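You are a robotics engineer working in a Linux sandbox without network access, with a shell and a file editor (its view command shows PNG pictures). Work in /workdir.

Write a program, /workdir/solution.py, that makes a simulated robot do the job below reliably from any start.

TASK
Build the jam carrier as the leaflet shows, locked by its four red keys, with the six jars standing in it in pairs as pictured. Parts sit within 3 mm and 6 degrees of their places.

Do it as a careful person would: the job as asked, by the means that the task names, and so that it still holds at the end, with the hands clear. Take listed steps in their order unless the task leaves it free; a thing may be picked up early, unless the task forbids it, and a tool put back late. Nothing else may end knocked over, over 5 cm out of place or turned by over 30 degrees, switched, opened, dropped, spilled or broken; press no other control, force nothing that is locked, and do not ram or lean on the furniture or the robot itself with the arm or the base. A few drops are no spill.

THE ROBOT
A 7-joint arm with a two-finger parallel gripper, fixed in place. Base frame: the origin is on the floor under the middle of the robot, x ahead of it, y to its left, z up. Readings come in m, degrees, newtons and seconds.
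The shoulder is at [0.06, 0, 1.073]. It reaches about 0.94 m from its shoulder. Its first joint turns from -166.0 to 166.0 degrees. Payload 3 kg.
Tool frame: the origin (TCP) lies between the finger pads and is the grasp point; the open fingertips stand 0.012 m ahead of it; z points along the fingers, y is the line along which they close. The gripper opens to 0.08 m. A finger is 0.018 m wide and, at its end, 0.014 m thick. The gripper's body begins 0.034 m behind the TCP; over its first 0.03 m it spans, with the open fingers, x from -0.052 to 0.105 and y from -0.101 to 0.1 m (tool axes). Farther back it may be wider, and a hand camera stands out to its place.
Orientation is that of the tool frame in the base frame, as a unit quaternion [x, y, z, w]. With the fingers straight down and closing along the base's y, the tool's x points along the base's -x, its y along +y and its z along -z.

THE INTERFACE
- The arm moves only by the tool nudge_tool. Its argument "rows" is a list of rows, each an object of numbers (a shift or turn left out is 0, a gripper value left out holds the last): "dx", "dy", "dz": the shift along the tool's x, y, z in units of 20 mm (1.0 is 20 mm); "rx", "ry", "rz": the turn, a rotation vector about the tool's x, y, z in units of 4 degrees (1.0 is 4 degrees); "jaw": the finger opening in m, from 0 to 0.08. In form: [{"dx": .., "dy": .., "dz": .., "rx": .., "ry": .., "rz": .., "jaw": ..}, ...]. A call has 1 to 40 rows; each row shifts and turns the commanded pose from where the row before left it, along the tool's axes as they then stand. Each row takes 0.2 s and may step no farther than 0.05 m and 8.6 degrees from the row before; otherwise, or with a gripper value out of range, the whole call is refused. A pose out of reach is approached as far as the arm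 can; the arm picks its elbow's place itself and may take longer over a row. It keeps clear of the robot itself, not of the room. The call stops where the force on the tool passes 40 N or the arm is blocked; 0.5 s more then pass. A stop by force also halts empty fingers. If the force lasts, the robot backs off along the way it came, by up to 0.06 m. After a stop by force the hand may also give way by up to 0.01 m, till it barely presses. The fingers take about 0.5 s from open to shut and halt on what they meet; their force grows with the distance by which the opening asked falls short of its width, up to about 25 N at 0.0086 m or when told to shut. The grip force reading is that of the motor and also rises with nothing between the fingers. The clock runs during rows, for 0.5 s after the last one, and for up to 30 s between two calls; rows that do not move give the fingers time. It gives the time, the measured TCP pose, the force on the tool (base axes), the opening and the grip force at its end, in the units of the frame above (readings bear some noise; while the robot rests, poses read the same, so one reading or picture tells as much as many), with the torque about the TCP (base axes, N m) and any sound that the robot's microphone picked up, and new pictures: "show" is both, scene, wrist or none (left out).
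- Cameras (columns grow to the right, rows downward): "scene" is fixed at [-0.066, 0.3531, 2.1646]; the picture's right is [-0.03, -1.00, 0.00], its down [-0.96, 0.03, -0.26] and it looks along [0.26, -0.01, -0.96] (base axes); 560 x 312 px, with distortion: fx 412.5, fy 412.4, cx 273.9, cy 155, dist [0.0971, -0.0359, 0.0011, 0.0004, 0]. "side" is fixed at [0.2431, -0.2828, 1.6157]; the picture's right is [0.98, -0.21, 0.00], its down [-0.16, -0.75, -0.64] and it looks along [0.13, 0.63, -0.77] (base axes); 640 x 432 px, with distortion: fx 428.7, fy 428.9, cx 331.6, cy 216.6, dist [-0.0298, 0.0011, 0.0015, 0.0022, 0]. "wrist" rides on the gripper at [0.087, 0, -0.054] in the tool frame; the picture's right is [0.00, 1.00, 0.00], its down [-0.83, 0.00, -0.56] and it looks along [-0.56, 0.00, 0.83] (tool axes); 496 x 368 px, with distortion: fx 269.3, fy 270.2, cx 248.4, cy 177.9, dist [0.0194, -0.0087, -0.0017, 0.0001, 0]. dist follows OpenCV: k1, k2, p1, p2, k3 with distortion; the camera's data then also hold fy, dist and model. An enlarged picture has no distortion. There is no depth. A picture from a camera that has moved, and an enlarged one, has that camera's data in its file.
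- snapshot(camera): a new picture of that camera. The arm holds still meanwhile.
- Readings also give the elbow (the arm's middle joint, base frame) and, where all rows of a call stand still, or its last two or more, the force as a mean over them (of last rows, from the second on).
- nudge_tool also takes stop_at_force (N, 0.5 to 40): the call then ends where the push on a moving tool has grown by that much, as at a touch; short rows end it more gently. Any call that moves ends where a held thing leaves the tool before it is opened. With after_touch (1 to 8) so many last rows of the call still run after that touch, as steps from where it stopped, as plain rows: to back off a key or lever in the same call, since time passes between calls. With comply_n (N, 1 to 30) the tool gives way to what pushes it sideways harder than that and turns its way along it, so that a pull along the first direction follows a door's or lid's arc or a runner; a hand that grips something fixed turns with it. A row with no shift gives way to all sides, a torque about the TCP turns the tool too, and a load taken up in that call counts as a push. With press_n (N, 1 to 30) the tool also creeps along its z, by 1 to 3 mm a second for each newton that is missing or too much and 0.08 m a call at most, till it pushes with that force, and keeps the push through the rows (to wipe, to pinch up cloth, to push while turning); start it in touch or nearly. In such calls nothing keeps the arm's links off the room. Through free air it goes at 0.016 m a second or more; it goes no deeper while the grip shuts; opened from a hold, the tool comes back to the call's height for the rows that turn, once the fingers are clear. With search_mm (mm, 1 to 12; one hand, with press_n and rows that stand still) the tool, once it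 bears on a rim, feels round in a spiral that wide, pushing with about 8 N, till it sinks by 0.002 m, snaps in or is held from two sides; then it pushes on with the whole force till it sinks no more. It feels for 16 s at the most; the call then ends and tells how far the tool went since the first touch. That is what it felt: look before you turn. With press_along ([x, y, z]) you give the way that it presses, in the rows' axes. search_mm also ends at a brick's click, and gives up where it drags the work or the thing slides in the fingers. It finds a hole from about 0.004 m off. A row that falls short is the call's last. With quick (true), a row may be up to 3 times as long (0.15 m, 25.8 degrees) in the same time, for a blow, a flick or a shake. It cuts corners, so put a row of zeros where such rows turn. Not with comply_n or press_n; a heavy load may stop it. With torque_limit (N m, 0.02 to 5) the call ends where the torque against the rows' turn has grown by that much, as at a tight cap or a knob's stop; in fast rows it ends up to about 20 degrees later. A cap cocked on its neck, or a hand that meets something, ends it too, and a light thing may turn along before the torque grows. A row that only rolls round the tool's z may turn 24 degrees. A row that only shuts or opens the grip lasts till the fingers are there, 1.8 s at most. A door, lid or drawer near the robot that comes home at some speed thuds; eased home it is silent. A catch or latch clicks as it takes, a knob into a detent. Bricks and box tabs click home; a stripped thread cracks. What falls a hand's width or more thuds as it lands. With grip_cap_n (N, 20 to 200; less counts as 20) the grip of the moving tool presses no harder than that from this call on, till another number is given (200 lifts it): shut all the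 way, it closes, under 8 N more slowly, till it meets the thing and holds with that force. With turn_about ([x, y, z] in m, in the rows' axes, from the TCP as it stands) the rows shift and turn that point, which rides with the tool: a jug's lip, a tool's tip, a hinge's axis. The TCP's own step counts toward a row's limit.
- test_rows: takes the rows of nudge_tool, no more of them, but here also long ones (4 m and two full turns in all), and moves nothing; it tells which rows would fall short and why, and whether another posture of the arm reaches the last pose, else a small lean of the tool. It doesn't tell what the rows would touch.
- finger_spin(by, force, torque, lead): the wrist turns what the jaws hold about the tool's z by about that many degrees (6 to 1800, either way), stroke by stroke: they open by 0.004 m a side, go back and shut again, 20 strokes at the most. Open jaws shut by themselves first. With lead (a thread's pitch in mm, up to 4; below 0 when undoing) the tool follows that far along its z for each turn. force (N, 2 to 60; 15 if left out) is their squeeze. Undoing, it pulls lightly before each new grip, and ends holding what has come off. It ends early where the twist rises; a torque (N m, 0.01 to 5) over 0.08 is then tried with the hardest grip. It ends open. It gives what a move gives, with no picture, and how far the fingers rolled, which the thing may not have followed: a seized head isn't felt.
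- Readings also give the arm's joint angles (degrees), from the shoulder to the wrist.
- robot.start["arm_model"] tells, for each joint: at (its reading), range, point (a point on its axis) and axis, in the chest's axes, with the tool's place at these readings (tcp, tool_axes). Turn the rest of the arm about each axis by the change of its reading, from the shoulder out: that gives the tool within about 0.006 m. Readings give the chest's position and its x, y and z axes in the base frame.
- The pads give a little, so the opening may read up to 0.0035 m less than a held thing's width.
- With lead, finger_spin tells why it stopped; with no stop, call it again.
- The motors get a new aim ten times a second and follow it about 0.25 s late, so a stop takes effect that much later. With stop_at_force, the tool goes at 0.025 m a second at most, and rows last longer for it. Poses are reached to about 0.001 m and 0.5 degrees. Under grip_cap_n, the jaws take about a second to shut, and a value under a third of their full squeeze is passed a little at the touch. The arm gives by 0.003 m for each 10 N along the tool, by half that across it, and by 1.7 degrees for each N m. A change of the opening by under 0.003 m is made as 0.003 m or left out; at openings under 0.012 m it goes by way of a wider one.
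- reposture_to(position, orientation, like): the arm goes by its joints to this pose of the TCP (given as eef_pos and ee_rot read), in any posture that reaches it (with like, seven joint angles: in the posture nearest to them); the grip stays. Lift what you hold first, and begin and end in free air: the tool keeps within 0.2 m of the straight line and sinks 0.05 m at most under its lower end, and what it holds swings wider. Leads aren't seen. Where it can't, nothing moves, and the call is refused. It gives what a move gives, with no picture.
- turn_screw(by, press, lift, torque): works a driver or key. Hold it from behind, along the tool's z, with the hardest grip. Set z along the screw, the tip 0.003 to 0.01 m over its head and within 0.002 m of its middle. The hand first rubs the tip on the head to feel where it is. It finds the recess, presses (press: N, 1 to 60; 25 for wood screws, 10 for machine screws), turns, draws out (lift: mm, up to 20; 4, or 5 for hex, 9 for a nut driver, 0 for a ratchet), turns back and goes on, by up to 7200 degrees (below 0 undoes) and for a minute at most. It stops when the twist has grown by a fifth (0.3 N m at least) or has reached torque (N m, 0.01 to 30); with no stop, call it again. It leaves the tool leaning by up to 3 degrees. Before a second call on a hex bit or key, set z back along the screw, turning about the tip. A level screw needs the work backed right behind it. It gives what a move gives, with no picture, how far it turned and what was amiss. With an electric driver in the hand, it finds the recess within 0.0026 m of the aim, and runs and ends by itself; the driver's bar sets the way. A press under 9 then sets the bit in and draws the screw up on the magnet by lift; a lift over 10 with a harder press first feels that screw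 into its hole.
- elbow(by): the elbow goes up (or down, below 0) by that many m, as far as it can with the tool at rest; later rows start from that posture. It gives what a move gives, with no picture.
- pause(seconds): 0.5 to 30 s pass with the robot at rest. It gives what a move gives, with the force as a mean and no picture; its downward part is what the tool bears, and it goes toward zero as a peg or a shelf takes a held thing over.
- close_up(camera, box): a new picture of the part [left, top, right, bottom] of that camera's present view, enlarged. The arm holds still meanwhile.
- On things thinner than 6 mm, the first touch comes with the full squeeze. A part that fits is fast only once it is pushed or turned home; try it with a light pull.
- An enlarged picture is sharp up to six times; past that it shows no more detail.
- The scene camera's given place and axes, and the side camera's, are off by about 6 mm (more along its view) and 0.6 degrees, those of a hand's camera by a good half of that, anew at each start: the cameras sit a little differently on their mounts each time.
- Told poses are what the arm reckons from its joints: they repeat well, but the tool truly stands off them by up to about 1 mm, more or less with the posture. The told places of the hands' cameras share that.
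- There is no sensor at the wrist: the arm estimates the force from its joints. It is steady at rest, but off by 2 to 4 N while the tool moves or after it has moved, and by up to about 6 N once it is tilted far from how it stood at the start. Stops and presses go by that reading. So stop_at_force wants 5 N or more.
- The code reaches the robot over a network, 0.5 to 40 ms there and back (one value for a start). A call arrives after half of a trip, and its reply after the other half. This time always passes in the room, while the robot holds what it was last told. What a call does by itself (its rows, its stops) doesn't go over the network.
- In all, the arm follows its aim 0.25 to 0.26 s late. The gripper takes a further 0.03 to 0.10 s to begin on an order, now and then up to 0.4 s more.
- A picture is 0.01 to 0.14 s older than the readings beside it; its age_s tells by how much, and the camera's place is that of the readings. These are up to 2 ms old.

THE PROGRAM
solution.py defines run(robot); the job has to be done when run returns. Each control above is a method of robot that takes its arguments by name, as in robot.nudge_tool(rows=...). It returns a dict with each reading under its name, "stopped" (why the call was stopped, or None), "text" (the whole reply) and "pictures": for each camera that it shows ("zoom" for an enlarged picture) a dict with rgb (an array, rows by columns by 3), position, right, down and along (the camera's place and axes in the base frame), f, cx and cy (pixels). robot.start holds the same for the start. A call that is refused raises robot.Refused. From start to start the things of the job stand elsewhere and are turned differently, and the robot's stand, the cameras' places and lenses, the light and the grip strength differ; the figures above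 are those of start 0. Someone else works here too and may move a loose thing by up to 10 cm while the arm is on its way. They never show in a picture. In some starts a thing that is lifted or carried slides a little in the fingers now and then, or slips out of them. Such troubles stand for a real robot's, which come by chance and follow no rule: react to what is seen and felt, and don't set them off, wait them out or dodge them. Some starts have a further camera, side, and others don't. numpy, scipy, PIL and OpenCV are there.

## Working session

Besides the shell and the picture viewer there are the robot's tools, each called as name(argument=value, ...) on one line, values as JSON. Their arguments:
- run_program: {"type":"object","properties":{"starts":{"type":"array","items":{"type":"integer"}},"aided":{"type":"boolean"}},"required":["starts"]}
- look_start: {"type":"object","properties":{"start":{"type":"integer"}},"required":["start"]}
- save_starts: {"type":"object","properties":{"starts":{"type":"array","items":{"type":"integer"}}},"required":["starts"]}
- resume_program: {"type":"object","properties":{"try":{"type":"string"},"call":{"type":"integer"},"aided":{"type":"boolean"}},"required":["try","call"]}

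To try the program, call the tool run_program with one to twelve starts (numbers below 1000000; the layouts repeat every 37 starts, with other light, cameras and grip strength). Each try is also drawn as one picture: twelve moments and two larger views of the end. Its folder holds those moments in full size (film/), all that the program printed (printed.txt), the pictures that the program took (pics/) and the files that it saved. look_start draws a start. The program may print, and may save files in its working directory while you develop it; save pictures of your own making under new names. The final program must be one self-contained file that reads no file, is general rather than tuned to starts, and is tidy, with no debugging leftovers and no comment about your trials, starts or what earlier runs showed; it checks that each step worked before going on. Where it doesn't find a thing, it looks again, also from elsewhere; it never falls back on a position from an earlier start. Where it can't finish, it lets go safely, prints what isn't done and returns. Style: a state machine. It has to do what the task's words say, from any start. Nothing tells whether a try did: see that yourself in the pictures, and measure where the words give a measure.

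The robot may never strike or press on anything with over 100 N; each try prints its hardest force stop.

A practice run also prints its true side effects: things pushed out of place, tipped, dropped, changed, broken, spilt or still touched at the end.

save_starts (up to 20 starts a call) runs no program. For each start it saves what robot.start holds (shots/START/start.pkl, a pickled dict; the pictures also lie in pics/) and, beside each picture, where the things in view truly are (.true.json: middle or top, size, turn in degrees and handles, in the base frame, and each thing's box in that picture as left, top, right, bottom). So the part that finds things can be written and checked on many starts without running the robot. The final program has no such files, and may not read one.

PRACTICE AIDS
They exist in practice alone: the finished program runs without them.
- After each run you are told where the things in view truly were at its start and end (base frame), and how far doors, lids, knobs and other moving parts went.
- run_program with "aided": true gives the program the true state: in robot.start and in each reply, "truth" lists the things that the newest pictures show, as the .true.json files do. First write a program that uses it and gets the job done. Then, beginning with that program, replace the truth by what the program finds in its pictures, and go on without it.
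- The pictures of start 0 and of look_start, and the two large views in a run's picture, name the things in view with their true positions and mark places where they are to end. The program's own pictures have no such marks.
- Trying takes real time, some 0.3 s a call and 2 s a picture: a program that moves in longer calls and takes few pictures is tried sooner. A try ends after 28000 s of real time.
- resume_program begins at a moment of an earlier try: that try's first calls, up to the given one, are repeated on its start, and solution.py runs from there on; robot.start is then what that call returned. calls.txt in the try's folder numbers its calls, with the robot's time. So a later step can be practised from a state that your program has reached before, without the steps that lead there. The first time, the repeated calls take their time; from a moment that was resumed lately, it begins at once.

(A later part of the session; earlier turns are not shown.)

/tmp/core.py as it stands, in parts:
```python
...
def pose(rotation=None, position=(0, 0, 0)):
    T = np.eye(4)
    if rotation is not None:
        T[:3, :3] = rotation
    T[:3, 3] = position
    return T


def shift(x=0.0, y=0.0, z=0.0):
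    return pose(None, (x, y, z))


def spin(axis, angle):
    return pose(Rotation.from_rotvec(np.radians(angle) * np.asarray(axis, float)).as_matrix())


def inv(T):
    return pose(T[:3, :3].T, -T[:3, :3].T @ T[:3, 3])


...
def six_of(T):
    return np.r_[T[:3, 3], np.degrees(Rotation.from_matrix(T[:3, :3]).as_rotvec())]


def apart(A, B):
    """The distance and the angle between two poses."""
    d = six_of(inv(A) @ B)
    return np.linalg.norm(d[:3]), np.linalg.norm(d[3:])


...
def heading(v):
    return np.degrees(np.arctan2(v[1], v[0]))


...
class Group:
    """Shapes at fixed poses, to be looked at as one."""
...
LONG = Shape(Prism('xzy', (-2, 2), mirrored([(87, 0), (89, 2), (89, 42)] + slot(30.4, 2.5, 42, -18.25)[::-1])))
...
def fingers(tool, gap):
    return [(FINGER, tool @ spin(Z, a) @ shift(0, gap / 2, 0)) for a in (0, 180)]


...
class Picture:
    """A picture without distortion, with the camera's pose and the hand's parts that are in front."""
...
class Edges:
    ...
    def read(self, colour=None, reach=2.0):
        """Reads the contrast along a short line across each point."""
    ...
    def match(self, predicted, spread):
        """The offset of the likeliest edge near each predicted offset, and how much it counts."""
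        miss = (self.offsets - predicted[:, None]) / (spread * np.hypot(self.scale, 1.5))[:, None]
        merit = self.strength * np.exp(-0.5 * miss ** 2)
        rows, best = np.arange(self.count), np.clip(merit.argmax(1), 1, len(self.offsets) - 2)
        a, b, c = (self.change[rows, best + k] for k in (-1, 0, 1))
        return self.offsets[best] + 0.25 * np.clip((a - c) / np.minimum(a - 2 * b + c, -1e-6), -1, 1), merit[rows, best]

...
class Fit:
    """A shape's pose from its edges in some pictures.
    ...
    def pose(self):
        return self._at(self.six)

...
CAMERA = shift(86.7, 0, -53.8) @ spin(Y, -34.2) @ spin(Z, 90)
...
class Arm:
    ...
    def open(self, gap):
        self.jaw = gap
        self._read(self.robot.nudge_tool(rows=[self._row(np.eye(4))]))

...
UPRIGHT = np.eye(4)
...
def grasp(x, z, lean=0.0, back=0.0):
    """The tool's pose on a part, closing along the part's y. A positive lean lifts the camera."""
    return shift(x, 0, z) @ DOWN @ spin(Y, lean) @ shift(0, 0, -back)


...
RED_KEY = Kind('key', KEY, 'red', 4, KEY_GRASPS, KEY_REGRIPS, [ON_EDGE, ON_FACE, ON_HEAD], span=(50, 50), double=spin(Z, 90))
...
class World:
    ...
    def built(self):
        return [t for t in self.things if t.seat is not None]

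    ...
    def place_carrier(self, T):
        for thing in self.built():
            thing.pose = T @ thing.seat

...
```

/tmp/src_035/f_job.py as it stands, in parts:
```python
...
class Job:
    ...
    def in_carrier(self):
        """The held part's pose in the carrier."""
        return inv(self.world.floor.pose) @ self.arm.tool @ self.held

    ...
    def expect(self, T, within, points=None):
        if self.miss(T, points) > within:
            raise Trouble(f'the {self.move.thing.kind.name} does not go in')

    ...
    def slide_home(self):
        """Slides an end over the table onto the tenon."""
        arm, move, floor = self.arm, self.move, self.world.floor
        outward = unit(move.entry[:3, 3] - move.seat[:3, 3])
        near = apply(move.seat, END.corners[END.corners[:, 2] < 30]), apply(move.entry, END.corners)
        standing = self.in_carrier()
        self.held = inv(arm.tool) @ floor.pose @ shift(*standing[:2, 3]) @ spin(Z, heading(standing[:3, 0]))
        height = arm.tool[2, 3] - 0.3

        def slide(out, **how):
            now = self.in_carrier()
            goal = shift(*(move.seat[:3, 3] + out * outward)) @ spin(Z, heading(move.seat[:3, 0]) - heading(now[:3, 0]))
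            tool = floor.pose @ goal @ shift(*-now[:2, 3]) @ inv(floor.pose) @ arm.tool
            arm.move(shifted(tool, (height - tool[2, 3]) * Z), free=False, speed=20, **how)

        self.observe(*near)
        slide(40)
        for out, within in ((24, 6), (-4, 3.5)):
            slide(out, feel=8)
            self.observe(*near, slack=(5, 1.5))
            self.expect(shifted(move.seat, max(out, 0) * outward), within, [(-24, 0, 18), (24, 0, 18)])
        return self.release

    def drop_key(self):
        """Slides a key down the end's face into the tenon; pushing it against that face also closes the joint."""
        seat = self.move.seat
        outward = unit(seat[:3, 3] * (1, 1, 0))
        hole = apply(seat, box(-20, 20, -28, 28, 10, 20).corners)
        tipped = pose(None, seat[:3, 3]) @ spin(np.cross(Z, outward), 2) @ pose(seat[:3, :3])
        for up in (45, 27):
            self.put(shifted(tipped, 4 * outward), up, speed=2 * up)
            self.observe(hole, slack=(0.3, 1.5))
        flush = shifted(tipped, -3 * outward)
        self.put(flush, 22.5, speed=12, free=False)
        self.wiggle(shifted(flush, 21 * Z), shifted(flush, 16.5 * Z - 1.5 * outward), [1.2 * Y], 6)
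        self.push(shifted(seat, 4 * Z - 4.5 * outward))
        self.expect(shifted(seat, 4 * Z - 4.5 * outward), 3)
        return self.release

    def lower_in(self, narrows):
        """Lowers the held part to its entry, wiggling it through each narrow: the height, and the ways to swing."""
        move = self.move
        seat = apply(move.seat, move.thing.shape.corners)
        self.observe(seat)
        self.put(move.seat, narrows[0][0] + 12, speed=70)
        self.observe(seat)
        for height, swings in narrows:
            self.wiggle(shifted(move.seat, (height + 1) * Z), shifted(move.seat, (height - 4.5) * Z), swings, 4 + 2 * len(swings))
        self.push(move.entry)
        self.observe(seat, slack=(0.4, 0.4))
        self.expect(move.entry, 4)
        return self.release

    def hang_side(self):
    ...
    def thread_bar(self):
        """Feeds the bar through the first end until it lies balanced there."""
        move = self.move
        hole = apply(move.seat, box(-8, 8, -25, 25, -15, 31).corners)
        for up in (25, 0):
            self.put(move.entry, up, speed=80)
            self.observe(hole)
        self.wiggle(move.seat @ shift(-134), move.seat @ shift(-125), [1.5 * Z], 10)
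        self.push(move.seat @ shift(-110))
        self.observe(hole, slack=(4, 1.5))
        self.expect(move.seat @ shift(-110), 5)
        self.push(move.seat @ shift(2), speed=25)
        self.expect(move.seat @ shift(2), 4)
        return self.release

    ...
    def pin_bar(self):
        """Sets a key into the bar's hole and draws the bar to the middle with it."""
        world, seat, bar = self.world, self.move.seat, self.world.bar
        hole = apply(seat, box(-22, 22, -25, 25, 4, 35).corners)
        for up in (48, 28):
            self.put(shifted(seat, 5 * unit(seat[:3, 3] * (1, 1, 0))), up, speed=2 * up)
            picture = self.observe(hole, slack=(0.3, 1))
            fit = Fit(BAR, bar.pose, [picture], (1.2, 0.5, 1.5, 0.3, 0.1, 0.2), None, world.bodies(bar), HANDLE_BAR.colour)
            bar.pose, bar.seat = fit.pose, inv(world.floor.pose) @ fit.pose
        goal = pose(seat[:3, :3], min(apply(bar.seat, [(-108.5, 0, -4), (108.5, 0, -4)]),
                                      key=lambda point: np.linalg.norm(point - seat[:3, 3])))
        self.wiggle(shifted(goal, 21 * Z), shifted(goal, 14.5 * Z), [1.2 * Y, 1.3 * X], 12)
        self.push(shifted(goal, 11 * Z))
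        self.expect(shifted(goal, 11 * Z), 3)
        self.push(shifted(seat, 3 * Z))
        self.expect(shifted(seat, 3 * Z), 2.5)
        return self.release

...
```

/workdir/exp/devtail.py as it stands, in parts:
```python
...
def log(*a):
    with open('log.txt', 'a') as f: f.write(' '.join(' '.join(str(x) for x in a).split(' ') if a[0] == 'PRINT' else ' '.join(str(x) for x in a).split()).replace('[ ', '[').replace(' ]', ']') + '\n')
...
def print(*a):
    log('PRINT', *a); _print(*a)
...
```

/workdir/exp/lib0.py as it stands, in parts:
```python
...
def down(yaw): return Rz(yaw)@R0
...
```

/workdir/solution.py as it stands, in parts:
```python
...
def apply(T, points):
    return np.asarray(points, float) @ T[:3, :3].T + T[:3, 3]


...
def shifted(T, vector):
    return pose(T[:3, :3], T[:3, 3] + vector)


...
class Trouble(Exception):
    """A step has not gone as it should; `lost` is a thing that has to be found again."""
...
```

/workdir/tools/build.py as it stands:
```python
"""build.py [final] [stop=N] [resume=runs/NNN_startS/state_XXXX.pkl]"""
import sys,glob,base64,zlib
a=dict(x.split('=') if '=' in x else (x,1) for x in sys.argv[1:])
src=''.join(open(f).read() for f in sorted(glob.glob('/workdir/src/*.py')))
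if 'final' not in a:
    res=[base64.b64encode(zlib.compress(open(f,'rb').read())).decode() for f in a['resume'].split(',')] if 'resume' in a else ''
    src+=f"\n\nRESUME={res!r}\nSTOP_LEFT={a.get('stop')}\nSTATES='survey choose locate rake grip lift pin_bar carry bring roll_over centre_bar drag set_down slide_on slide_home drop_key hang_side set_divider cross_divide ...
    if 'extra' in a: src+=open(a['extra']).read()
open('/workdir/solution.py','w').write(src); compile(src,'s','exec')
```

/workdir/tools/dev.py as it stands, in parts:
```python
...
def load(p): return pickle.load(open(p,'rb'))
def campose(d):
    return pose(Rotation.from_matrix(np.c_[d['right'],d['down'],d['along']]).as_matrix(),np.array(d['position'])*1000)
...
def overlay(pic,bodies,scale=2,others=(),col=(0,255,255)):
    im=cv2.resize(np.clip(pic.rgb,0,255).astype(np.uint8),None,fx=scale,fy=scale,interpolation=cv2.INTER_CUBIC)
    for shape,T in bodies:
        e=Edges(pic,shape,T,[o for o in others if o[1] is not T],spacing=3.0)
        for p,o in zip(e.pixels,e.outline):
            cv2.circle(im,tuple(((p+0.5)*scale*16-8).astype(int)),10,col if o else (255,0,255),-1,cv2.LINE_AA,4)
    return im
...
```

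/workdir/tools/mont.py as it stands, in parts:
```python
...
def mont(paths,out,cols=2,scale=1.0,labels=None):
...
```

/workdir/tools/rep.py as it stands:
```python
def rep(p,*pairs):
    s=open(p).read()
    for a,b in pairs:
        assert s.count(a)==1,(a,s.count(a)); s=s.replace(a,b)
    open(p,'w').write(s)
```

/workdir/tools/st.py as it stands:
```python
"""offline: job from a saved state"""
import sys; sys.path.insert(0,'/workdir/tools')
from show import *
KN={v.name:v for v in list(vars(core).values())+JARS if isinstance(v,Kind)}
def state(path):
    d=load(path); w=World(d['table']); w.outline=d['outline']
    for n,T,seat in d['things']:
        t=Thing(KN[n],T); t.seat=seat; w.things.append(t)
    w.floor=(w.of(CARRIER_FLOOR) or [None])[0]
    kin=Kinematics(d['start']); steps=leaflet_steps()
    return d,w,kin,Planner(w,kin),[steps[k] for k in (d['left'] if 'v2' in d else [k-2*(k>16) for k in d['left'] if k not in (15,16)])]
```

```bash
cd /workdir && cat > /tmp/d30.py <<'E'
import sys,json; sys.path.insert(0,'/workdir/tools')
from st import *
from PIL import Image
np.set_printoptions(precision=1,suppress=True,linewidth=200)
d,w,kin,pl,steps=state('runs/036_start30/state_0362.pkl')
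js=sorted(glob.glob('runs/036_start30/pics/*.json')); js=[j for j in js if '000_' not in j]
Ms=[inv(load('runs/036_start30/p%03d.pkl'%(k+1))['tool'])@campose(json.load(open(js[k]))) for k in (0,5,20,50,100)]
told=Ms[0]; print([apart(told,M) for M in Ms]); print('mount',six_of(inv(CAMERA)@d['mount']),'told',six_of(inv(CAMERA)@told),'table',d['table'])
def pic(n,gap=4):
    f=glob.glob(f'runs/035_start30/pics/{n}_*.json')[0]; j=json.load(open(f)); j['rgb']=np.array(Image.open(f[:-4]+'png').convert('RGB'))
    tool=campose(j)@inv(told); return Picture(j,tool,d['mount'],fingers(tool,gap),d['grey'])
parts=[t for t in w.built() if t.kind is not RED_KEY]; G=Group([(t.shape,t.seat) for t in parts])
F=shift(499.5,518.3,d['table'])@spin(Z,133)
if __name__=='__main__':
  F=Fit(G,F,[pic(461),pic(463)],(4,4,.7,.1,.1,2),F,[]).pose; print('carrier',F[:3,3],heading(F[:3,0]))
  held=inv(grasp(22,35)); ims=[]
  for n in (449,451,456,467,469,473,485,487,491,529,531,535,551,553,557,568,570,574):
    p=pic(n); w.place_carrier(F)
    if n in(449,529): held=inv(grasp(22,35))
    fits=[Fit(LONG,p.tool@held,[p],(s,.2,s,.2,a,.2),p.tool,[(t.shape,t.pose) for t in w.built()],'wood') for s,a in((1,1),(5,6))]
    held=inv(p.tool)@fits[0].pose
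    g=shift(*F[:2,3],d['table'])@spin(Z,heading(F[:3,0]))
    c=Fit(G,g,[p],(1.5,1.5,.7,.1,.1,.75),g,[(LONG,fits[0].pose)])
    def rel(T):
        R=inv(c.pose)@T; R=R@(UPRIGHT if R[0,0]>0 else spin(Z,180)); return six_of(shift(0,0,-18)@R)
    print(n,'held',six_of(grasp(22,35)@held),'%.2f'%fits[0].support,'| wide',six_of(grasp(22,35)@inv(p.tool)@fits[1].pose)[[0,2,4]],'%.2f'%fits[1].support,'| carrier',c.six[:3],'%.2f'%c.support,'| rel',rel(fits[0].pose),'tool',rel(p.tool@inv(grasp(22,35))),'cam x %.0f'%(inv(c.pose)@p.camera)[0,3])
    if n in (451,456,491): ims.append(overlay(p,[(LONG,fits[0].pose)]+[(t.shape,c.pose@t.seat) for t in parts],2,[(LONG,fits[0].pose)]+[(t.shape,c.pose@t.seat) for t in parts]))
  mont(ims[:2],'pics/m.png',2,1)
E
OMP_NUM_THREADS=1 python /tmp/d30.py
```

```text
[(np.float64(0.0), np.float64(0.0)), (np.float64(1.2024519420529078), np.float64(0.14514594861084287)), (np.float64(0.27741422506213154), np.float64(0.1022009777272286)), (np.float64(0.56927738450767), np.float64(0.07621891919480082)), (np.float64(0.2902158775120188), np.float64(0.09729951684069671))]
mount [-3.9 -0.6 -6.8 -0.2 -0.  -0.7] told [-0.9  0.  -0.   0.1  0.   0.1] table 740.7161147580674
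carrier [496.  521.9 741.6] 139.23620580038886
449 held [-0.  -0.2 -0.3 -0.1 -0.5  0.2] 0.77 | wide [ 0.  -0.4 -0.6] 0.76 | carrier [-2.5  0.7  1. ] 0.64 | rel [-0.5  2.  97.8  0.1 -2.1 23.6] tool [-0.6  2.2 98.1  0.1 -1.6 23.4] cam x -65
451 held [-1.6 -0.1  0.6  0.3  0.5  0.5] 0.82 | wide [-4.2  2.2  1.9] 0.85 | carrier [-2.   0.9  1.4] 0.78 | rel [-0.4  0.2 15.4 -0.  -1.5  0.5] tool [ 1.1  0.4 14.9 -0.3 -2.   0. ] cam x -71
456 held [-3.7 -0.2  2.   0.4  2.8  0.5] 0.89 | wide [-6.6  3.8  4.3] 0.91 | carrier [-0.8  0.8  1.8] 0.84 | rel [-1.5  0.2  1.  -0.1  0.8  0.1] tool [ 2.4  0.3 -0.9 -0.5 -2.  -0.4] cam x -70
467 held [-4.9 -0.2  2.1  0.4  3.6  0.5] 0.80 | wide [-6.1  2.9  4.2] 0.80 | carrier [0.5 0.7 1.2] 0.72 | rel [ 0.2  1.8 98.3 -0.1 -0.8 24. ] tool [ 4.7  4.  96.6  0.3 -4.5 23.4] cam x -64
469 held [-4.9 -0.1  2.   0.5  3.7  0.5] 0.67 | wide [-4.9  2.1  3.7] 0.67 | carrier [1.4 1.1 1.2] 0.72 | rel [ 0.9 -0.6 16.8 -0.1 -1.   1. ] tool [ 5.9 -0.5 15.2 -0.6 -4.7  0.5] cam x -70
473 held [-6.5 -0.1  3.3  0.6  6.   0.5] 0.92 | wide [-8.2  4.3  6.8] 0.93 | carrier [3.8 0.6 1.7] 0.74 | rel [ 0.6  0.1  2.  -0.1  1.5 -0.2] tool [ 7.4  0.1 -0.8 -0.6 -4.5 -0.8] cam x -69
485 held [-7.  -0.2  3.3  0.4  6.1  0.5] 0.81 | wide [-7.4  3.5  6.3] 0.82 | carrier [1.6 0.6 0.8] 0.61 | rel [ 6.6  1.2 98.6 -0.2 -0.9 24.3] tool [13.2  4.3 96.2  0.7 -7.  23.8] cam x -59
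487 held [-7.1 -0.2  3.4  0.5  6.2  0.5] 0.77 | wide [-7.4  3.6  6.4] 0.76 | carrier [0.5 0.7 1.3] 0.64 | rel [ 8.8  0.3 16.9 -0.2 -0.5  1.3] tool [16.3  0.6 14.4 -0.6 -6.7  0.8] cam x -63
491 held [-8.3 -0.2  4.5  0.6  8.1  0.5] 0.92 | wide [-9.6  5.2  8.7] 0.93 | carrier [ 0.   3.6 -0.4] 0.58 | rel [12.4 -3.2  4.2 -0.1  1.4 -0.9] tool [21.1 -3.3  0.7 -0.8 -6.8 -1.4] cam x -59
529 held [-1.2 -0.3 -1.6 -0.1 -0.1  0.2] 0.83 | wide [-1.3 -1.7  0. ] 0.84 | carrier [ 2.8 -1.1  1.6] 0.51 | rel [ 7.4 -1.4 98.  -0.3  2.  23.8] tool [ 6.4 -2.1 99.6 -0.4  1.9 23.6] cam x 71
531 held [-1.8 -0.3 -1.6 -0.2  0.2  0.3] 0.81 | wide [-2.2 -1.3  0.5] 0.81 | carrier [ 1.8 -1.2  1.6] 0.73 | rel [ 5.2  0.2 15.9  0.4  2.4  0.6] tool [ 3.5 -0.1 17.6  0.2  2.7  0.3] cam x 77
535 held [-2.3 -0.2 -1.1 -0.2  2.   0.2] 0.86 | wide [-2.8 -0.8  2.4] 0.87 | carrier [ 0.5 -2.4  1.9] 0.72 | rel [ 3.9  0.5 -0.8  0.5  1.  -0.6] tool [ 1.7  0.3  0.3  0.3  3.  -0.8] cam x 76
551 held [-2.5 -0.3 -1.1 -0.2  2.5  0.3] 0.81 | wide [-2.6 -1.   2.7] 0.81 | carrier [ 0.4  0.5 -0.1] 0.36 | rel [ 0.5 -4.  96.1  0.3  2.6 21.4] tool [-1.6 -5.1 97.4 -0.4  5.  21.2] cam x 69
553 held [-2.4 -0.2 -1.1 -0.2  2.3  0.3] 0.85 | wide [-2.3 -1.1  2.3] 0.85 | carrier [-1.6 -0.8  0.5] 0.44 | rel [ 2.2 -0.4 15.2  0.7  2.6 -1.1] tool [-0.1 -0.6 16.5  0.6  4.9 -1.3] cam x 77
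557 held [-2.9 -0.2 -0.2 -0.1  3.8  0.2] 0.88 | wide [-4.4  0.6  4.7] 0.88 | carrier [-0.3 -2.7  1.6] 0.38 | rel [-0.3 -0.6 -0.8  0.5  1.2 -2.3] tool [-3.2 -0.7 -0.3  0.5  5.  -2.5] cam x 74
568 held [-3.5 -0.3  0.1 -0.2  4.4  0.3] 0.81 | wide [-4.2  0.5  4.7] 0.82 | carrier [1.6 1.8 1. ] 0.37 | rel [-6.5 -6.4 95.8  0.2  3.1 21.3] tool [-9.7 -7.9 96.2 -0.9  7.4 21.1] cam x 64
570 held [-3.7 -0.3  0.2 -0.2  4.4  0.2] 0.86 | wide [-4.1  0.4  4.6] 0.86 | carrier [ 0.8 -2.9  1.1] 0.33 | rel [-6.9  1.3 14.8  0.9  3.  -4.8] tool [-10.6   1.4  15.1   0.9   7.4  -4.9] cam x 70
574 held [-4.4 -0.2  0.9 -0.1  6.4  0.2] 0.85 | wide [-5.6  1.7  7. ] 0.84 | carrier [ 1.3 -4.8 -0.4] 0.37 | rel [-10.5   3.2   1.2   1.    1.1  -4.8] tool [-15.    3.4   0.9   1.2   7.5  -4.9] cam x 66
```

```bash
cd /workdir && cat > /tmp/zs2.py <<'E'
import glob,re,pickle,numpy as np,collections
np.set_printoptions(precision=1,suppress=True,linewidth=200)
R=collections.defaultdict(list); EX=collections.defaultdict(list); H=collections.defaultdict(list); S=collections.defaultdict(list); C=collections.defaultdict(list)
for d in sorted(glob.glob('runs/02[6-9]_*')+glob.glob('runs/03[0-3]_*')+glob.glob('runs/036_*')):
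    try: L=open(d+'/log.txt').read().split('\n')
    except Exception: continue
    state=''
    for l in L:
        if l.startswith('=='): state=l.split()[1]; what=l.split(' call')[0].split(None,2)[-1]
        m=re.match(r'RESULT (.*?) (True|False) \[(.*?)\] sup (\S+)',l)
        if m and state=='verify':
            v=np.array(m[3].split(),float); R[m[1].split()[-1] if 'jar' in m[1] else m[1]].append([np.hypot(*v[:2]),v[2],np.linalg.norm(v[3:]),float(m[4]),m[2]=='True'])
        m=re.match(r'expect (\S+) of (\S+) \[(.*?)\]',l)
        if m: EX[state,float(m[2])].append((float(m[1]),float(m[3].split()[2])))
        m=re.match(r'fit (see_held|see_carrier) (\S+) .* sup (\S+)',l)
        if m: S[m[1],state].append(float(m[3]))
        m=re.match(r'closed (\S+)',l)
        if m and state=='grip': C[what.split()[-1]].append(float(m[1]))
for k,v in R.items():
    v=np.array(v); ok=v[v[:,4]>0]; print(k,len(v),'xy',np.sort(ok[:,0])[-3:],'z',np.sort(ok[:,1])[[0,-3,-2,-1]],'tilt',np.sort(ok[:,2])[-3:],'sup',100*np.sort(ok[:,3])[:3],'| rejected',v[v[:,4]==0][:,:4].round(1).tolist())
for k,v in EX.items(): v=sorted(v); print(k,'largest (miss,z)',v[-7:])
for k,v in S.items(): print(k,len(v),100*np.percentile(v,[0,1,5,50]))
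E
python /tmp/zs2.py
```

```text
short divider 73 xy [1.3 1.6 2.8] z [-1.3  1.1  1.3  1.5] tilt [1.6 1.8 1.9] sup [73. 75. 79.] | rejected []
end 84 xy [1.8 1.8 2.3] z [-0.8  1.7  1.8  2.4] tilt [0.3 0.3 0.3] sup [64. 66. 66.] | rejected [[3.9, 0.3, 0.1, 0.8], [4.7, 0.0, 1.2, 0.7]]
key 128 xy [2.8 2.9 3.5] z [-1.5  1.2  1.7  2. ] tilt [5.6 6.7 9.7] sup [49. 53. 54.] | rejected []
side 74 xy [1.2 1.2 1.2] z [-0.4  0.8  0.9  1. ] tilt [0.9 1.  1. ] sup [67. 69. 71.] | rejected []
long divider 37 xy [1.  1.1 1.7] z [-1.1  0.4  0.4  0.4] tilt [1.4 1.4 1.5] sup [75. 76. 77.] | rejected []
jar 166 xy [3.  3.4 3.7] z [-1.9  0.8  0.8  1.5] tilt [1.9 2.3 2.5] sup [38. 45. 46.] | rejected []
('slot_in', 6.0) largest (miss,z) [(1.3, 0.3), (1.5, -1.0), (1.8, -1.2), (2.0, -0.3), (2.2, 1.2), (4.3, 1.8), (7.5, 4.7)]
('cross_divider', 4.0) largest (miss,z) [(2.4, 2.2), (3.1, -2.3), (3.1, 1.9), (3.3, 2.6), (3.9, 2.8), (4.0, 3.5), (8.7, 5.9)]
('slide_home', 6.0) largest (miss,z) [(3.1, 0.8), (3.4, 0.9), (3.5, 1.2), (3.8, 1.0), (4.0, 0.6), (4.3, 1.2), (13.5, 1.0)]
('slide_home', 3.5) largest (miss,z) [(2.0, 1.1), (2.1, 0.3), (2.1, 0.9), (2.1, 1.0), (2.3, 0.7), (2.8, 0.8), (16.2, 4.6)]
('drop_key', 3.0) largest (miss,z) [(1.3, 0.4), (1.3, 0.7), (1.4, 0.6), (1.4, 1.2), (1.5, -1.3), (1.5, 1.4), (1.5, 1.4)]
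('hang_side', 4.0) largest (miss,z) [(3.1, 1.4), (20.5, 20.1), (21.1, 20.5), (21.2, 20.4), (21.4, 20.6), (21.7, 20.9), (21.7, 21.6)]
('set_divider', 4.0) largest (miss,z) [(2.7, 2.0), (3.0, 2.0), (3.2, 1.5), (3.4, 1.9), (3.6, 2.2), (4.2, 2.1), (4.3, 2.9)]
('stand_jar', 4.0) largest (miss,z) [(1.4, 0.3), (1.5, -0.1), (1.5, 0.8), (1.7, -0.2), (1.7, 1.5), (2.0, -0.9), (2.3, -1.0)]
('thread_bar', 5.0) largest (miss,z) [(2.8, 1.4), (2.9, 1.8), (2.9, 2.0), (3.2, 1.7), (3.3, 1.7), (3.7, 1.8), (4.1, 1.3)]
('thread_bar', 4.0) largest (miss,z) [(2.0, 0.6), (2.1, 0.1), (2.3, -0.6), (2.4, 0.5), (2.4, 1.2), (2.4, 1.9), (20.5, 1.2)]
('pin_bar', 3.0) largest (miss,z) [(1.5, -1.1), (1.6, -1.3), (1.6, 0.7), (1.7, -1.3), (1.7, 1.3), (1.8, -1.5), (1.9, -1.7)]
('pin_bar', 2.5) largest (miss,z) [(1.5, -1.1), (1.5, -0.1), (1.6, -1.4), (1.6, -0.4), (1.6, 0.8), (1.7, 1.3), (2.2, -2.0)]
('stand_jar', 5.0) largest (miss,z) [(1.6, -0.1), (1.6, 0.4), (1.7, -0.9), (1.7, 1.4), (1.8, -0.8), (1.9, -0.5), (2.1, -1.0)]
('see_carrier', 'search') 180 [ 0.  42.3 61.  75. ]
('see_held', 'carry') 857 [35.  56.  70.8 90. ]
('see_held', 'slot_in') 45 [77.  77.  78.2 86. ]
('see_held', 'cross_divider') 222 [71.  72.6 80.  92. ]
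('see_carrier', 'cross_divider') 222 [50.  54.  58.1 68. ]
('see_carrier', 'verify') 670 [55. 62. 67. 76.]
('see_held', 'set_down') 183 [41.  54.7 64.3 88. ]
('see_held', 'slide_on') 84 [68.  68.8 82.  88. ]
('see_carrier', 'slide_on') 84 [71.  72.7 75.  82. ]
('see_held', 'slide_home') 259 [45.  71.4 83.  90. ]
('see_carrier', 'slide_home') 257 [59. 65. 70. 84.]
('see_held', 'drop_key') 152 [68.  71.5 77.  83. ]
('see_carrier', 'drop_key') 152 [73. 75. 80. 85.]
('see_held', 'hang_side') 324 [62.  64.2 77.  85. ]
('see_carrier', 'hang_side') 320 [67. 70. 73. 81.]
('see_held', 'set_divider') 123 [55.  55.9 63.1 81. ]
('see_carrier', 'set_divider') 117 [57. 59. 63. 75.]
('see_held', 'stand_jar') 341 [37.  60.4 76.  88. ]
('see_carrier', 'stand_jar') 335 [17.  60.  69.7 79. ]
('see_carrier', 'recover') 17 [ 8.  13.8 36.8 69. ]
('see_held', 'thread_bar') 81 [65.  65.8 67.  77. ]
('see_carrier', 'thread_bar') 81 [64.  64.8 66.  74. ]
('see_held', 'push_bar') 26 [83.  83.  83.2 87. ]
('see_carrier', 'push_bar') 26 [68.  69.2 73.2 81. ]
('see_held', 'pin_bar') 108 [56.  57.1 64.5 87. ]
('see_carrier', 'pin_bar') 104 [71.  71.  73.2 79.5]
('see_carrier', 'inspect') 28 [72. 72. 72. 77.]
```

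```bash
cd /workdir && cat > /tmp/e2.py <<'E'
import sys; sys.path.insert(0,'/workdir/tools')
from rep import rep
rep('src/f_job.py',
 ('''        """Lowers the held part to its entry, wiggling it through each narrow: the height, and the ways to swing."""
        move = self.move
''','''        """Lowers the held plate to its entry, wiggling it through each narrow: the height, and the ways to swing.

        Its pitch is hard to see edge on, so the height of its middle tells whether it is down.
        """
        move, middle = self.move, self.move.thing.shape.middle
'''),
 ('''        self.expect(move.entry, 4)
        return self.release
''','''        self.expect(move.entry, 10)
        if apply(self.in_carrier(), middle)[2] > apply(move.entry, middle)[2] + 4.5:
            raise Trouble(f'the {move.thing.kind.name} does not go down')
        return self.release
'''),
 ("for out, within in ((24, 6), (-4, 3.5)):","for out, within in ((24, 8), (-4, 4)):"),
 ("self.expect(shifted(seat, 4 * Z - 4.5 * outward), 3)","self.expect(shifted(seat, 4 * Z - 4.5 * outward), 4.5)"),
 ("self.expect(move.seat @ shift(-110), 5)","self.expect(move.seat @ shift(-110), 8)"),
 ("self.expect(shifted(goal, 11 * Z), 3)","self.expect(shifted(goal, 11 * Z), 4.5)"),
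 ("self.expect(shifted(seat, 3 * Z), 2.5)","self.expect(shifted(seat, 3 * Z), 3.5)"))
E
python /tmp/e2.py && python tools/build.py stop=8 resume=runs/036_start30/state_0362.pkl && python -c "import runpy; runpy.run_path('solution.py')" && echo built
```

```text
built
```

resume_program(try="036_start30", call=362)

```text
start 30: the program ran to its end; ended at 625 s after 117 calls; force stops 0; side effects: none; picture: runs/037_start30/film.png
truly, at the start (base frame, m): carrier floor middle [0.459, 0.46, 0.752], turned 129.0 degrees; carrier end middle [0.357, 0.759, 0.827], turned -43.0 degrees; carrier side middle [0.151, 0.625, 0.771], turned -53.0 degrees; short divider middle [0.044, 0.634, 0.766], turned -53.0 degrees; carrier end middle [0.391, 0.795, 0.827], turned -43.0 degrees; carrier side middle [0.183, 0.649, 0.771], turned -53.0 degrees; short divider middle [0.129, 0.52, 0.766], turned -53.0 degrees; long divider middle [0.119, 0.601, 0.769], turned -53.0 degrees; handle bar middle [0.326, 0.382, 0.748], turned 134.0 degrees; wooden key middle [0.495, 0.238, 0.759], turned 172.0 degrees; wooden key middle [0.674, 0.246, 0.759], turned 136.0 degrees; wooden key middle [0.552, 0.186, 0.748], turned 130.0 degrees; wooden key middle [0.728, 0.036, 0.759], turned -108.0 degrees; damson jam jar middle [0.746, 0.391, 0.777], turned -56.0 degrees; damson jam jar middle [0.545, 0.276, 0.777], turned -57.0 degrees; quince jam jar middle [0.711, 0.297, 0.777], turned -57.0 degrees
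truly, at the end (base frame, m): carrier floor middle [0.497, 0.518, 0.752], turned 139.0 degrees; carrier end middle [0.57, 0.456, 0.819], turned 50.0 degrees; carrier side middle [0.455, 0.469, 0.787], turned -40.0 degrees; short divider middle [0.519, 0.499, 0.782], turned 50.0 degrees; carrier end middle [0.424, 0.58, 0.819], turned -130.0 degrees; carrier side middle [0.538, 0.567, 0.787], turned 139.0 degrees; short divider middle [0.473, 0.538, 0.782], turned 50.0 degrees; long divider middle [0.496, 0.518, 0.779], turned -40.0 degrees; handle bar middle [0.326, 0.382, 0.748], turned 134.0 degrees; wooden key middle [0.495, 0.238, 0.759], turned 172.0 degrees; wooden key middle [0.674, 0.246, 0.759], turned 136.0 degrees; wooden key middle [0.58, 0.448, 0.763], turned 140.0 degrees; wooden key middle [0.414, 0.589, 0.763], turned 140.0 degrees; damson jam jar middle [0.746, 0.391, 0.777], turned -56.0 degrees; damson jam jar middle [0.545, 0.276, 0.777], turned -57.0 degrees; quince jam jar middle [0.711, 0.297, 0.777], turned -57.0 degrees
steps left 8 troubles 0
```

```bash
cd /workdir; grep -E "^==|expect|RESULT|see_carrier|TROUBLE" runs/037_start30/log.txt | grep -v "== \(locate\|grip\|lift\|carry\|bring\|release\)" | cut -c1-130 | head -36; python - <<'E'
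import pickle,glob,numpy as np
for d in ('036','037'):
    for p in sorted(glob.glob(f'runs/{d}_start30/state_*'))[-7:]:
        s=pickle.load(open(p,'rb')); T=s['things'][0][1]; print(p[5:],T[:3,3].round(1),np.degrees(np.arctan2(T[1,0],T[0,0])).round(1))
E
python tools/build.py final && python -c "import runpy; runpy.run_path('solution.py')" && cp -r src /tmp/src_038 && echo final built
```

```text
== choose left 11 call 362 t 0 cpu 1 mb 93 q [40. 29. 6. 92. -4. 60. -42.]
== set_divider long divider call 377 t 502.9 cpu 2 mb 140 q [32. 35. 23. 99. -17. 50. -102.]
fit see_carrier group [118] six [-0.4 -0.4 1.1 -0. -0.1 -0.1] sup 0.72 n 344
fit see_carrier group [119] six [0.1 0.2 1.6 -0.1 0.1 -0.] sup 0.82 n 143
fit see_carrier group [120] six [-0.3 0.7 1.4 -0.1 -0. -0.3] sup 0.87 n 80
expect 4.7 of 10.0 [-2.5 0.5 1.9 0.2 1.4 0.2]
== verify long divider call 388 t 513.9 cpu 2 mb 150 q [36. 35. 18. 97. -13. 50. -80.]
fit see_carrier group [122, 123, 121] six [0.3 -0. 1.5 -0.2 0.1 -0.1] sup 0.79 n 586
RESULT long divider True [0.2 0.3 -0.6 0.2 -0.3 0.1] sup 0.80 n 213
== choose left 10 call 393 t 522.0 cpu 3 mb 150 q [40. 18. 6. 110. -2. 53. -43.]
== cross_divider short divider call 414 t 545.0 cpu 4 mb 152 q [17. 28. 30. 118. -100. 7. -93.]
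fit see_carrier group [129] six [1. 1.2 1.5 -0.1 0. 0.2] sup 0.72 n 532
fit see_carrier group [130] six [0.2 0.7 1. 0. -0. 0.1] sup 0.64 n 634
fit see_carrier group [131] six [0.5 0.1 0.6 -0.1 -0.1 -0.1] sup 0.70 n 555
expect 0.5 of 10.0 [-0.3 0.1 -0.1 0.1 0.1 0.2]
== verify short divider call 427 t 561.5 cpu 5 mb 169 q [17. 27. 29. 118. -109. 6. -84.]
fit see_carrier group [133, 134, 132] six [-0.6 -2.2 -0.1 -0.2 -0.1 -0.2] sup 0.53 n 934
RESULT short divider True [0.7 1.3 -0.7 -0.4 -0.1 0.3] sup 0.84 n 185
== choose left 9 call 433 t 569.8 cpu 6 mb 169 q [45. 28. 9. 91. -12. 72. -35.]
== cross_divider short divider call 459 t 597.8 cpu 7 mb 169 q [11. 29. 28. 117. -101. 2. -98.]
fit see_carrier group [140] six [0. 1.5 1.7 -0.1 -0. 0.1] sup 0.70 n 602
fit see_carrier group [141] six [0.4 0.9 0.8 0. 0. 0.1] sup 0.65 n 700
fit see_carrier group [142] six [0.6 0.1 0.6 -0.2 0. 0.1] sup 0.71 n 687
expect 0.6 of 10.0 [-0. 0.5 0.1 0.2 -0.2 0.1]
== verify short divider call 472 t 614.1 cpu 8 mb 169 q [12. 28. 26. 118. -102. 0. -95.]
fit see_carrier group [144, 145, 143] six [-0.6 -2.1 1.5 -0. 0.1 -0.3] sup 0.59 n 1165
RESULT short divider True [0.2 -0.2 -0.2 -0.5 0.8 0.3] sup 0.75 n 214
036_start30/state_0222.pkl [498.2 520.9 741. ] 139.3
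036_start30/state_0254.pkl [495.5 522.3 741.8] 139.6
036_start30/state_0296.pkl [499.4 519.5 741.8] 139.7
036_start30/state_0329.pkl [499.  519.5 741.1] 139.9
036_start30/state_0362.pkl [498.2 519.2 741.5] 139.9
036_start30/state_0410.pkl [493.6 526.2 742. ] 139.6
036_start30/state_end.pkl [493.6 526.2 742. ] 139.6
037_start30/state_0362.pkl [498.2 519.2 741.5] 139.9
037_start30/state_0393.pkl [498.1 518.6 742.3] 139.4
037_start30/state_0433.pkl [497.4 519.4 740.6] 139.4
037_start30/state_0479.pkl [496.9 519.4 742.2] 139.5
037_start30/state_end.pkl [496.9 519.4 742.2] 139.5
final built
```

```bash
cd /workdir && cat src/*.py | cmp - solution.py && echo "final build in place"; md5sum solution.py
```

```text
final build in place
443727c75b50570fa6bfd406ee4042b1  solution.py
```

run_program(starts=[32,33,34,35,36], aided=false)

```text
start 32: the program ran to its end; ended at 868 s after 350 calls; force stops 0; side effects: none; picture: runs/038_start32/film.png
truly, at the start (base frame, m): carrier floor middle [0.504, 0.597, 0.752], turned -49.0 degrees; carrier end middle [0.325, 0.822, 0.827], turned -63.0 degrees; carrier side middle [0.143, 0.708, 0.771], turned -52.0 degrees; short divider middle [0.036, 0.715, 0.766], turned -52.0 degrees; carrier end middle [0.369, 0.845, 0.827], turned -63.0 degrees; carrier side middle [0.174, 0.732, 0.771], turned -52.0 degrees; short divider middle [0.122, 0.603, 0.766], turned -52.0 degrees; long divider middle [0.111, 0.683, 0.769], turned -52.0 degrees; handle bar middle [0.361, 0.467, 0.748], turned 95.0 degrees; wooden key middle [0.428, 0.35, 0.759], turned 102.0 degrees; wooden key middle [0.508, 0.311, 0.759], turned 6.0 degrees; wooden key middle [0.581, 0.155, 0.763], turned -35.0 degrees; wooden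 key middle [0.664, 0.126, 0.759], turned -1.0 degrees; damson jam jar middle [0.732, 0.341, 0.777], turned 170.0 degrees; damson jam jar middle [0.523, 0.385, 0.777], turned -38.0 degrees; quince jam jar middle [0.716, 0.208, 0.777], turned -36.0 degrees
truly, at the end (base frame, m): carrier floor middle [0.6, 0.462, 0.752], turned -49.0 degrees; carrier end middle [0.662, 0.39, 0.82], turned -139.0 degrees; carrier side middle [0.143, 0.708, 0.771], turned -52.0 degrees; short divider middle [0.035, 0.716, 0.766], turned -52.0 degrees; carrier end middle [0.191, 0.557, 0.77], turned -56.0 degrees; carrier side middle [0.174, 0.732, 0.771], turned -52.0 degrees; short divider middle [0.108, 0.623, 0.766], turned -52.0 degrees; long divider middle [0.111, 0.683, 0.769], turned -52.0 degrees; handle bar middle [0.361, 0.467, 0.748], turned 95.0 degrees; wooden key middle [0.428, 0.35, 0.759], turned 102.0 degrees; wooden key middle [0.508, 0.311, 0.759], turned 6.0 degrees; wooden key middle [0.581, 0.155, 0.763], turned -35.0 degrees; wooden key middle [0.664, 0.126, 0.759], turned -1.0 degrees; damson jam jar middle [0.253, 0.464, 0.777], turned -84.0 degrees; damson jam jar middle [0.468, 0.391, 0.777], turned -38.0 degrees; quince jam jar middle [0.716, 0.208, 0.777], turned -36.0 degrees
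Stopped because the end is not to be found. Not done: end, key, key, side, side, long divider, short divider, short divider, quince jar, quince jar, damson jar, damson jar, tomato jar, tomato jar, key, key, bar

start 33: the program ran to its end; ended at 1244 s after 842 calls; force stops 0; side effects: none; picture: runs/038_start33/film.png
truly, at the start (base frame, m): carrier floor middle [0.379, 0.51, 0.752], turned -42.0 degrees; carrier end middle [0.228, 0.693, 0.827], turned -44.0 degrees; carrier side middle [0.08, 0.684, 0.771], turned -49.0 degrees; short divider middle [-0.027, 0.685, 0.766], turned -49.0 degrees; carrier end middle [0.262, 0.729, 0.827], turned -44.0 degrees; carrier side middle [0.11, 0.711, 0.771], turned -49.0 degrees; short divider middle [0.067, 0.578, 0.766], turned -49.0 degrees; long divider middle [0.05, 0.658, 0.769], turned -49.0 degrees; handle bar middle [0.266, 0.404, 0.748], turned 141.0 degrees; wooden key middle [0.364, 0.251, 0.759], turned -22.0 degrees; wooden key middle [0.536, 0.3, 0.759], turned -1.0 degrees; wooden key middle [0.461, 0.162, 0.759], turned 169.0 degrees; wooden key middle [0.674, 0.238, 0.759], turned 134.0 degrees; damson jam jar middle [0.658, 0.361, 0.777], turned 142.0 degrees; damson jam jar middle [0.477, 0.35, 0.777], turned -59.0 degrees; quince jam jar middle [0.668, 0.102, 0.777], turned -23.0 degrees
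truly, at the end (base frame, m): carrier floor middle [0.463, 0.496, 0.752], turned -21.0 degrees; carrier end middle [0.552, 0.462, 0.819], turned -111.0 degrees; carrier side middle [0.44, 0.436, 0.787], turned -21.0 degrees; short divider middle [0.491, 0.485, 0.782], turned -113.0 degrees; carrier end middle [0.374, 0.53, 0.819], turned -111.0 degrees; carrier side middle [0.486, 0.556, 0.787], turned 159.0 degrees; short divider middle [0.434, 0.507, 0.782], turned 69.0 degrees; long divider middle [0.463, 0.496, 0.779], turned 159.0 degrees; handle bar middle [0.462, 0.496, 0.875], turned -21.0 degrees; wooden key middle [0.361, 0.535, 0.763], turned -21.0 degrees; wooden key middle [0.565, 0.457, 0.763], turned -21.0 degrees; wooden key middle [0.36, 0.535, 0.882], turned 159.0 degrees; wooden key middle [0.564, 0.457, 0.882], turned 159.0 degrees; damson jam jar middle [0.532, 0.503, 0.801], turned 84.0 degrees; damson jam jar middle [0.508, 0.444, 0.801], turned -46.0 degrees; quince jam jar middle [0.477, 0.526, 0.801], turned -117.0 degrees

start 34: the program ran to its end; ended at 983 s after 731 calls; force stops 0; side effects: none; picture: runs/038_start34/film.png
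truly, at the start (base frame, m): carrier floor middle [0.339, 0.416, 0.752], turned -118.0 degrees; carrier end middle [0.183, 0.725, 0.827], turned -17.0 degrees; carrier side middle [0.06, 0.617, 0.771], turned -43.0 degrees; short divider middle [-0.046, 0.607, 0.766], turned -43.0 degrees; carrier end middle [0.198, 0.773, 0.827], turned -17.0 degrees; carrier side middle [0.088, 0.646, 0.771], turned -43.0 degrees; short divider middle [0.057, 0.51, 0.766], turned -43.0 degrees; long divider middle [0.033, 0.588, 0.769], turned -43.0 degrees; handle bar middle [0.103, 0.383, 0.748], turned 136.0 degrees; wooden key middle [0.347, 0.226, 0.759], turned -168.0 degrees; wooden key middle [0.275, 0.202, 0.759], turned 21.0 degrees; wooden key middle [0.428, 0.104, 0.763], turned -39.0 degrees; wooden key middle [0.5, 0.016, 0.759], turned -117.0 degrees; damson jam jar middle [0.594, 0.28, 0.777], turned -77.0 degrees; damson jam jar middle [0.425, 0.257, 0.777], turned -53.0 degrees; quince jam jar middle [0.629, 0.099, 0.777], turned -51.0 degrees
truly, at the end (base frame, m): carrier floor middle [0.36, 0.446, 0.752], turned -78.0 degrees; carrier end middle [0.38, 0.352, 0.819], turned -168.0 degrees; carrier side middle [0.297, 0.433, 0.787], turned -78.0 degrees; short divider middle [0.367, 0.416, 0.782], turned -169.0 degrees; carrier end middle [0.34, 0.539, 0.819], turned -168.0 degrees; carrier side middle [0.423, 0.459, 0.787], turned -78.0 degrees; short divider middle [0.354, 0.476, 0.782], turned 12.0 degrees; long divider middle [0.36, 0.447, 0.779], turned -78.0 degrees; handle bar middle [0.36, 0.445, 0.875], turned 102.0 degrees; wooden key middle [0.337, 0.552, 0.882], turned -77.0 degrees; wooden key middle [0.337, 0.553, 0.763], turned 102.0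 degrees; wooden key middle [0.383, 0.339, 0.882], turned 102.0 degrees; wooden key middle [0.383, 0.339, 0.763], turned -78.0 degrees; damson jam jar middle [0.404, 0.394, 0.801], turned 152.0 degrees; damson jam jar middle [0.341, 0.38, 0.801], turned -25.0 degrees; quince jam jar middle [0.392, 0.452, 0.801], turned -23.0 degrees

start 35: the program ran to its end; ended at 1027 s after 776 calls; force stops 0; side effects: none; picture: runs/038_start35/film.png
truly, at the start (base frame, m): carrier floor middle [0.458, 0.513, 0.752], turned -35.0 degrees; carrier end middle [0.301, 0.696, 0.827], turned -29.0 degrees; carrier side middle [0.119, 0.607, 0.771], turned -41.0 degrees; short divider middle [0.013, 0.593, 0.766], turned -41.0 degrees; carrier end middle [0.325, 0.74, 0.827], turned -29.0 degrees; carrier side middle [0.145, 0.637, 0.771], turned -41.0 degrees; short divider middle [0.12, 0.5, 0.766], turned -41.0 degrees; long divider middle [0.093, 0.577, 0.769], turned -41.0 degrees; handle bar middle [0.281, 0.39, 0.748], turned 88.0 degrees; wooden key middle [0.372, 0.246, 0.759], turned -21.0 degrees; wooden key middle [0.46, 0.222, 0.759], turned -93.0 degrees; wooden key middle [0.505, 0.205, 0.759], turned -58.0 degrees; wooden key middle [0.614, -0.037, 0.759], turned -165.0 degrees; damson jam jar middle [0.684, 0.363, 0.777], turned 172.0 degrees; damson jam jar middle [0.478, 0.298, 0.777], turned -62.0 degrees; quince jam jar middle [0.698, -0.012, 0.777], turned 4.0 degrees
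truly, at the end (base frame, m): carrier floor middle [0.539, 0.441, 0.752], turned -35.0 degrees; carrier end middle [0.461, 0.496, 0.819], turned -125.0 degrees; carrier side middle [0.576, 0.493, 0.787], turned 145.0 degrees; short divider middle [0.514, 0.458, 0.782], turned 54.0 degrees; carrier end middle [0.617, 0.386, 0.82], turned -125.0 degrees; carrier side middle [0.502, 0.389, 0.787], turned -35.0 degrees; short divider middle [0.564, 0.423, 0.782], turned 55.0 degrees; long divider middle [0.54, 0.441, 0.779], turned 145.0 degrees; handle bar middle [0.539, 0.441, 0.876], turned 145.0 degrees; wooden key middle [0.45, 0.504, 0.882], turned 145.0 degrees; wooden key middle [0.629, 0.378, 0.763], turned -35.0 degrees; wooden key middle [0.628, 0.378, 0.883], turned 145.0 degrees; wooden key middle [0.45, 0.504, 0.763], turned 144.0 degrees; damson jam jar middle [0.508, 0.502, 0.801], turned 44.0 degrees; damson jam jar middle [0.471, 0.451, 0.801], turned 121.0 degrees; quince jam jar middle [0.559, 0.468, 0.801], turned 157.0 degrees

start 36: the program ran to its end; ended at 1153 s after 537 calls; force stops 0; side effects: none; picture: runs/038_start36/film.png
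truly, at the start (base frame, m): carrier floor middle [0.358, 0.519, 0.752], turned 145.0 degrees; carrier end middle [0.187, 0.735, 0.827], turned -30.0 degrees; carrier side middle [0.057, 0.64, 0.771], turned -47.0 degrees; short divider middle [-0.05, 0.638, 0.766], turned -47.0 degrees; carrier end middle [0.212, 0.779, 0.827], turned -30.0 degrees; carrier side middle [0.087, 0.668, 0.771], turned -47.0 degrees; short divider middle [0.047, 0.534, 0.766], turned -47.0 degrees; long divider middle [0.028, 0.613, 0.769], turned -47.0 degrees; handle bar middle [0.413, 0.319, 0.748], turned -128.0 degrees; wooden key middle [0.364, 0.165, 0.748], turned -52.0 degrees; wooden key middle [0.442, 0.173, 0.763], turned -48.0 degrees; wooden key middle [0.476, 0.136, 0.763], turned -48.0 degrees; wooden key middle [0.473, 0.265, 0.759], turned 163.0 degrees; damson jam jar middle [0.611, 0.293, 0.777], turned -33.0 degrees; damson jam jar middle [0.526, 0.328, 0.777], turned 54.0 degrees; quince jam jar middle [0.697, 0.187, 0.777], turned -147.0 degrees
truly, at the end (base frame, m): carrier floor middle [0.45, 0.547, 0.752], turned 157.0 degrees; carrier end middle [0.538, 0.511, 0.819], turned 67.0 degrees; carrier side middle [0.057, 0.64, 0.771], turned -47.0 degrees; short divider middle [-0.05, 0.638, 0.766], turned -47.0 degrees; carrier end middle [0.361, 0.584, 0.819], turned -113.0 degrees; carrier side middle [0.087, 0.668, 0.771], turned -47.0 degrees; short divider middle [0.047, 0.534, 0.766], turned -47.0 degrees; long divider middle [0.028, 0.613, 0.769], turned -47.0 degrees; handle bar middle [0.413, 0.319, 0.748], turned -128.0 degrees; wooden key middle [0.364, 0.165, 0.748], turned -52.0 degrees; wooden key middle [0.442, 0.173, 0.763], turned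 -48.0 degrees; wooden key middle [0.476, 0.136, 0.763], turned -48.0 degrees; wooden key middle [0.473, 0.265, 0.759], turned 163.0 degrees; damson jam jar middle [0.611, 0.293, 0.777], turned -33.0 degrees; damson jam jar middle [0.526, 0.328, 0.777], turned 54.0 degrees; quince jam jar middle [0.697, 0.187, 0.777], turned -147.0 degrees
Stopped because no way is found to bring the key to its place. Not done: key, key, side, side, long divider, short divider, short divider, quince jar, quince jar, damson jar, damson jar, tomato jar, tomato jar, key, key, bar
```

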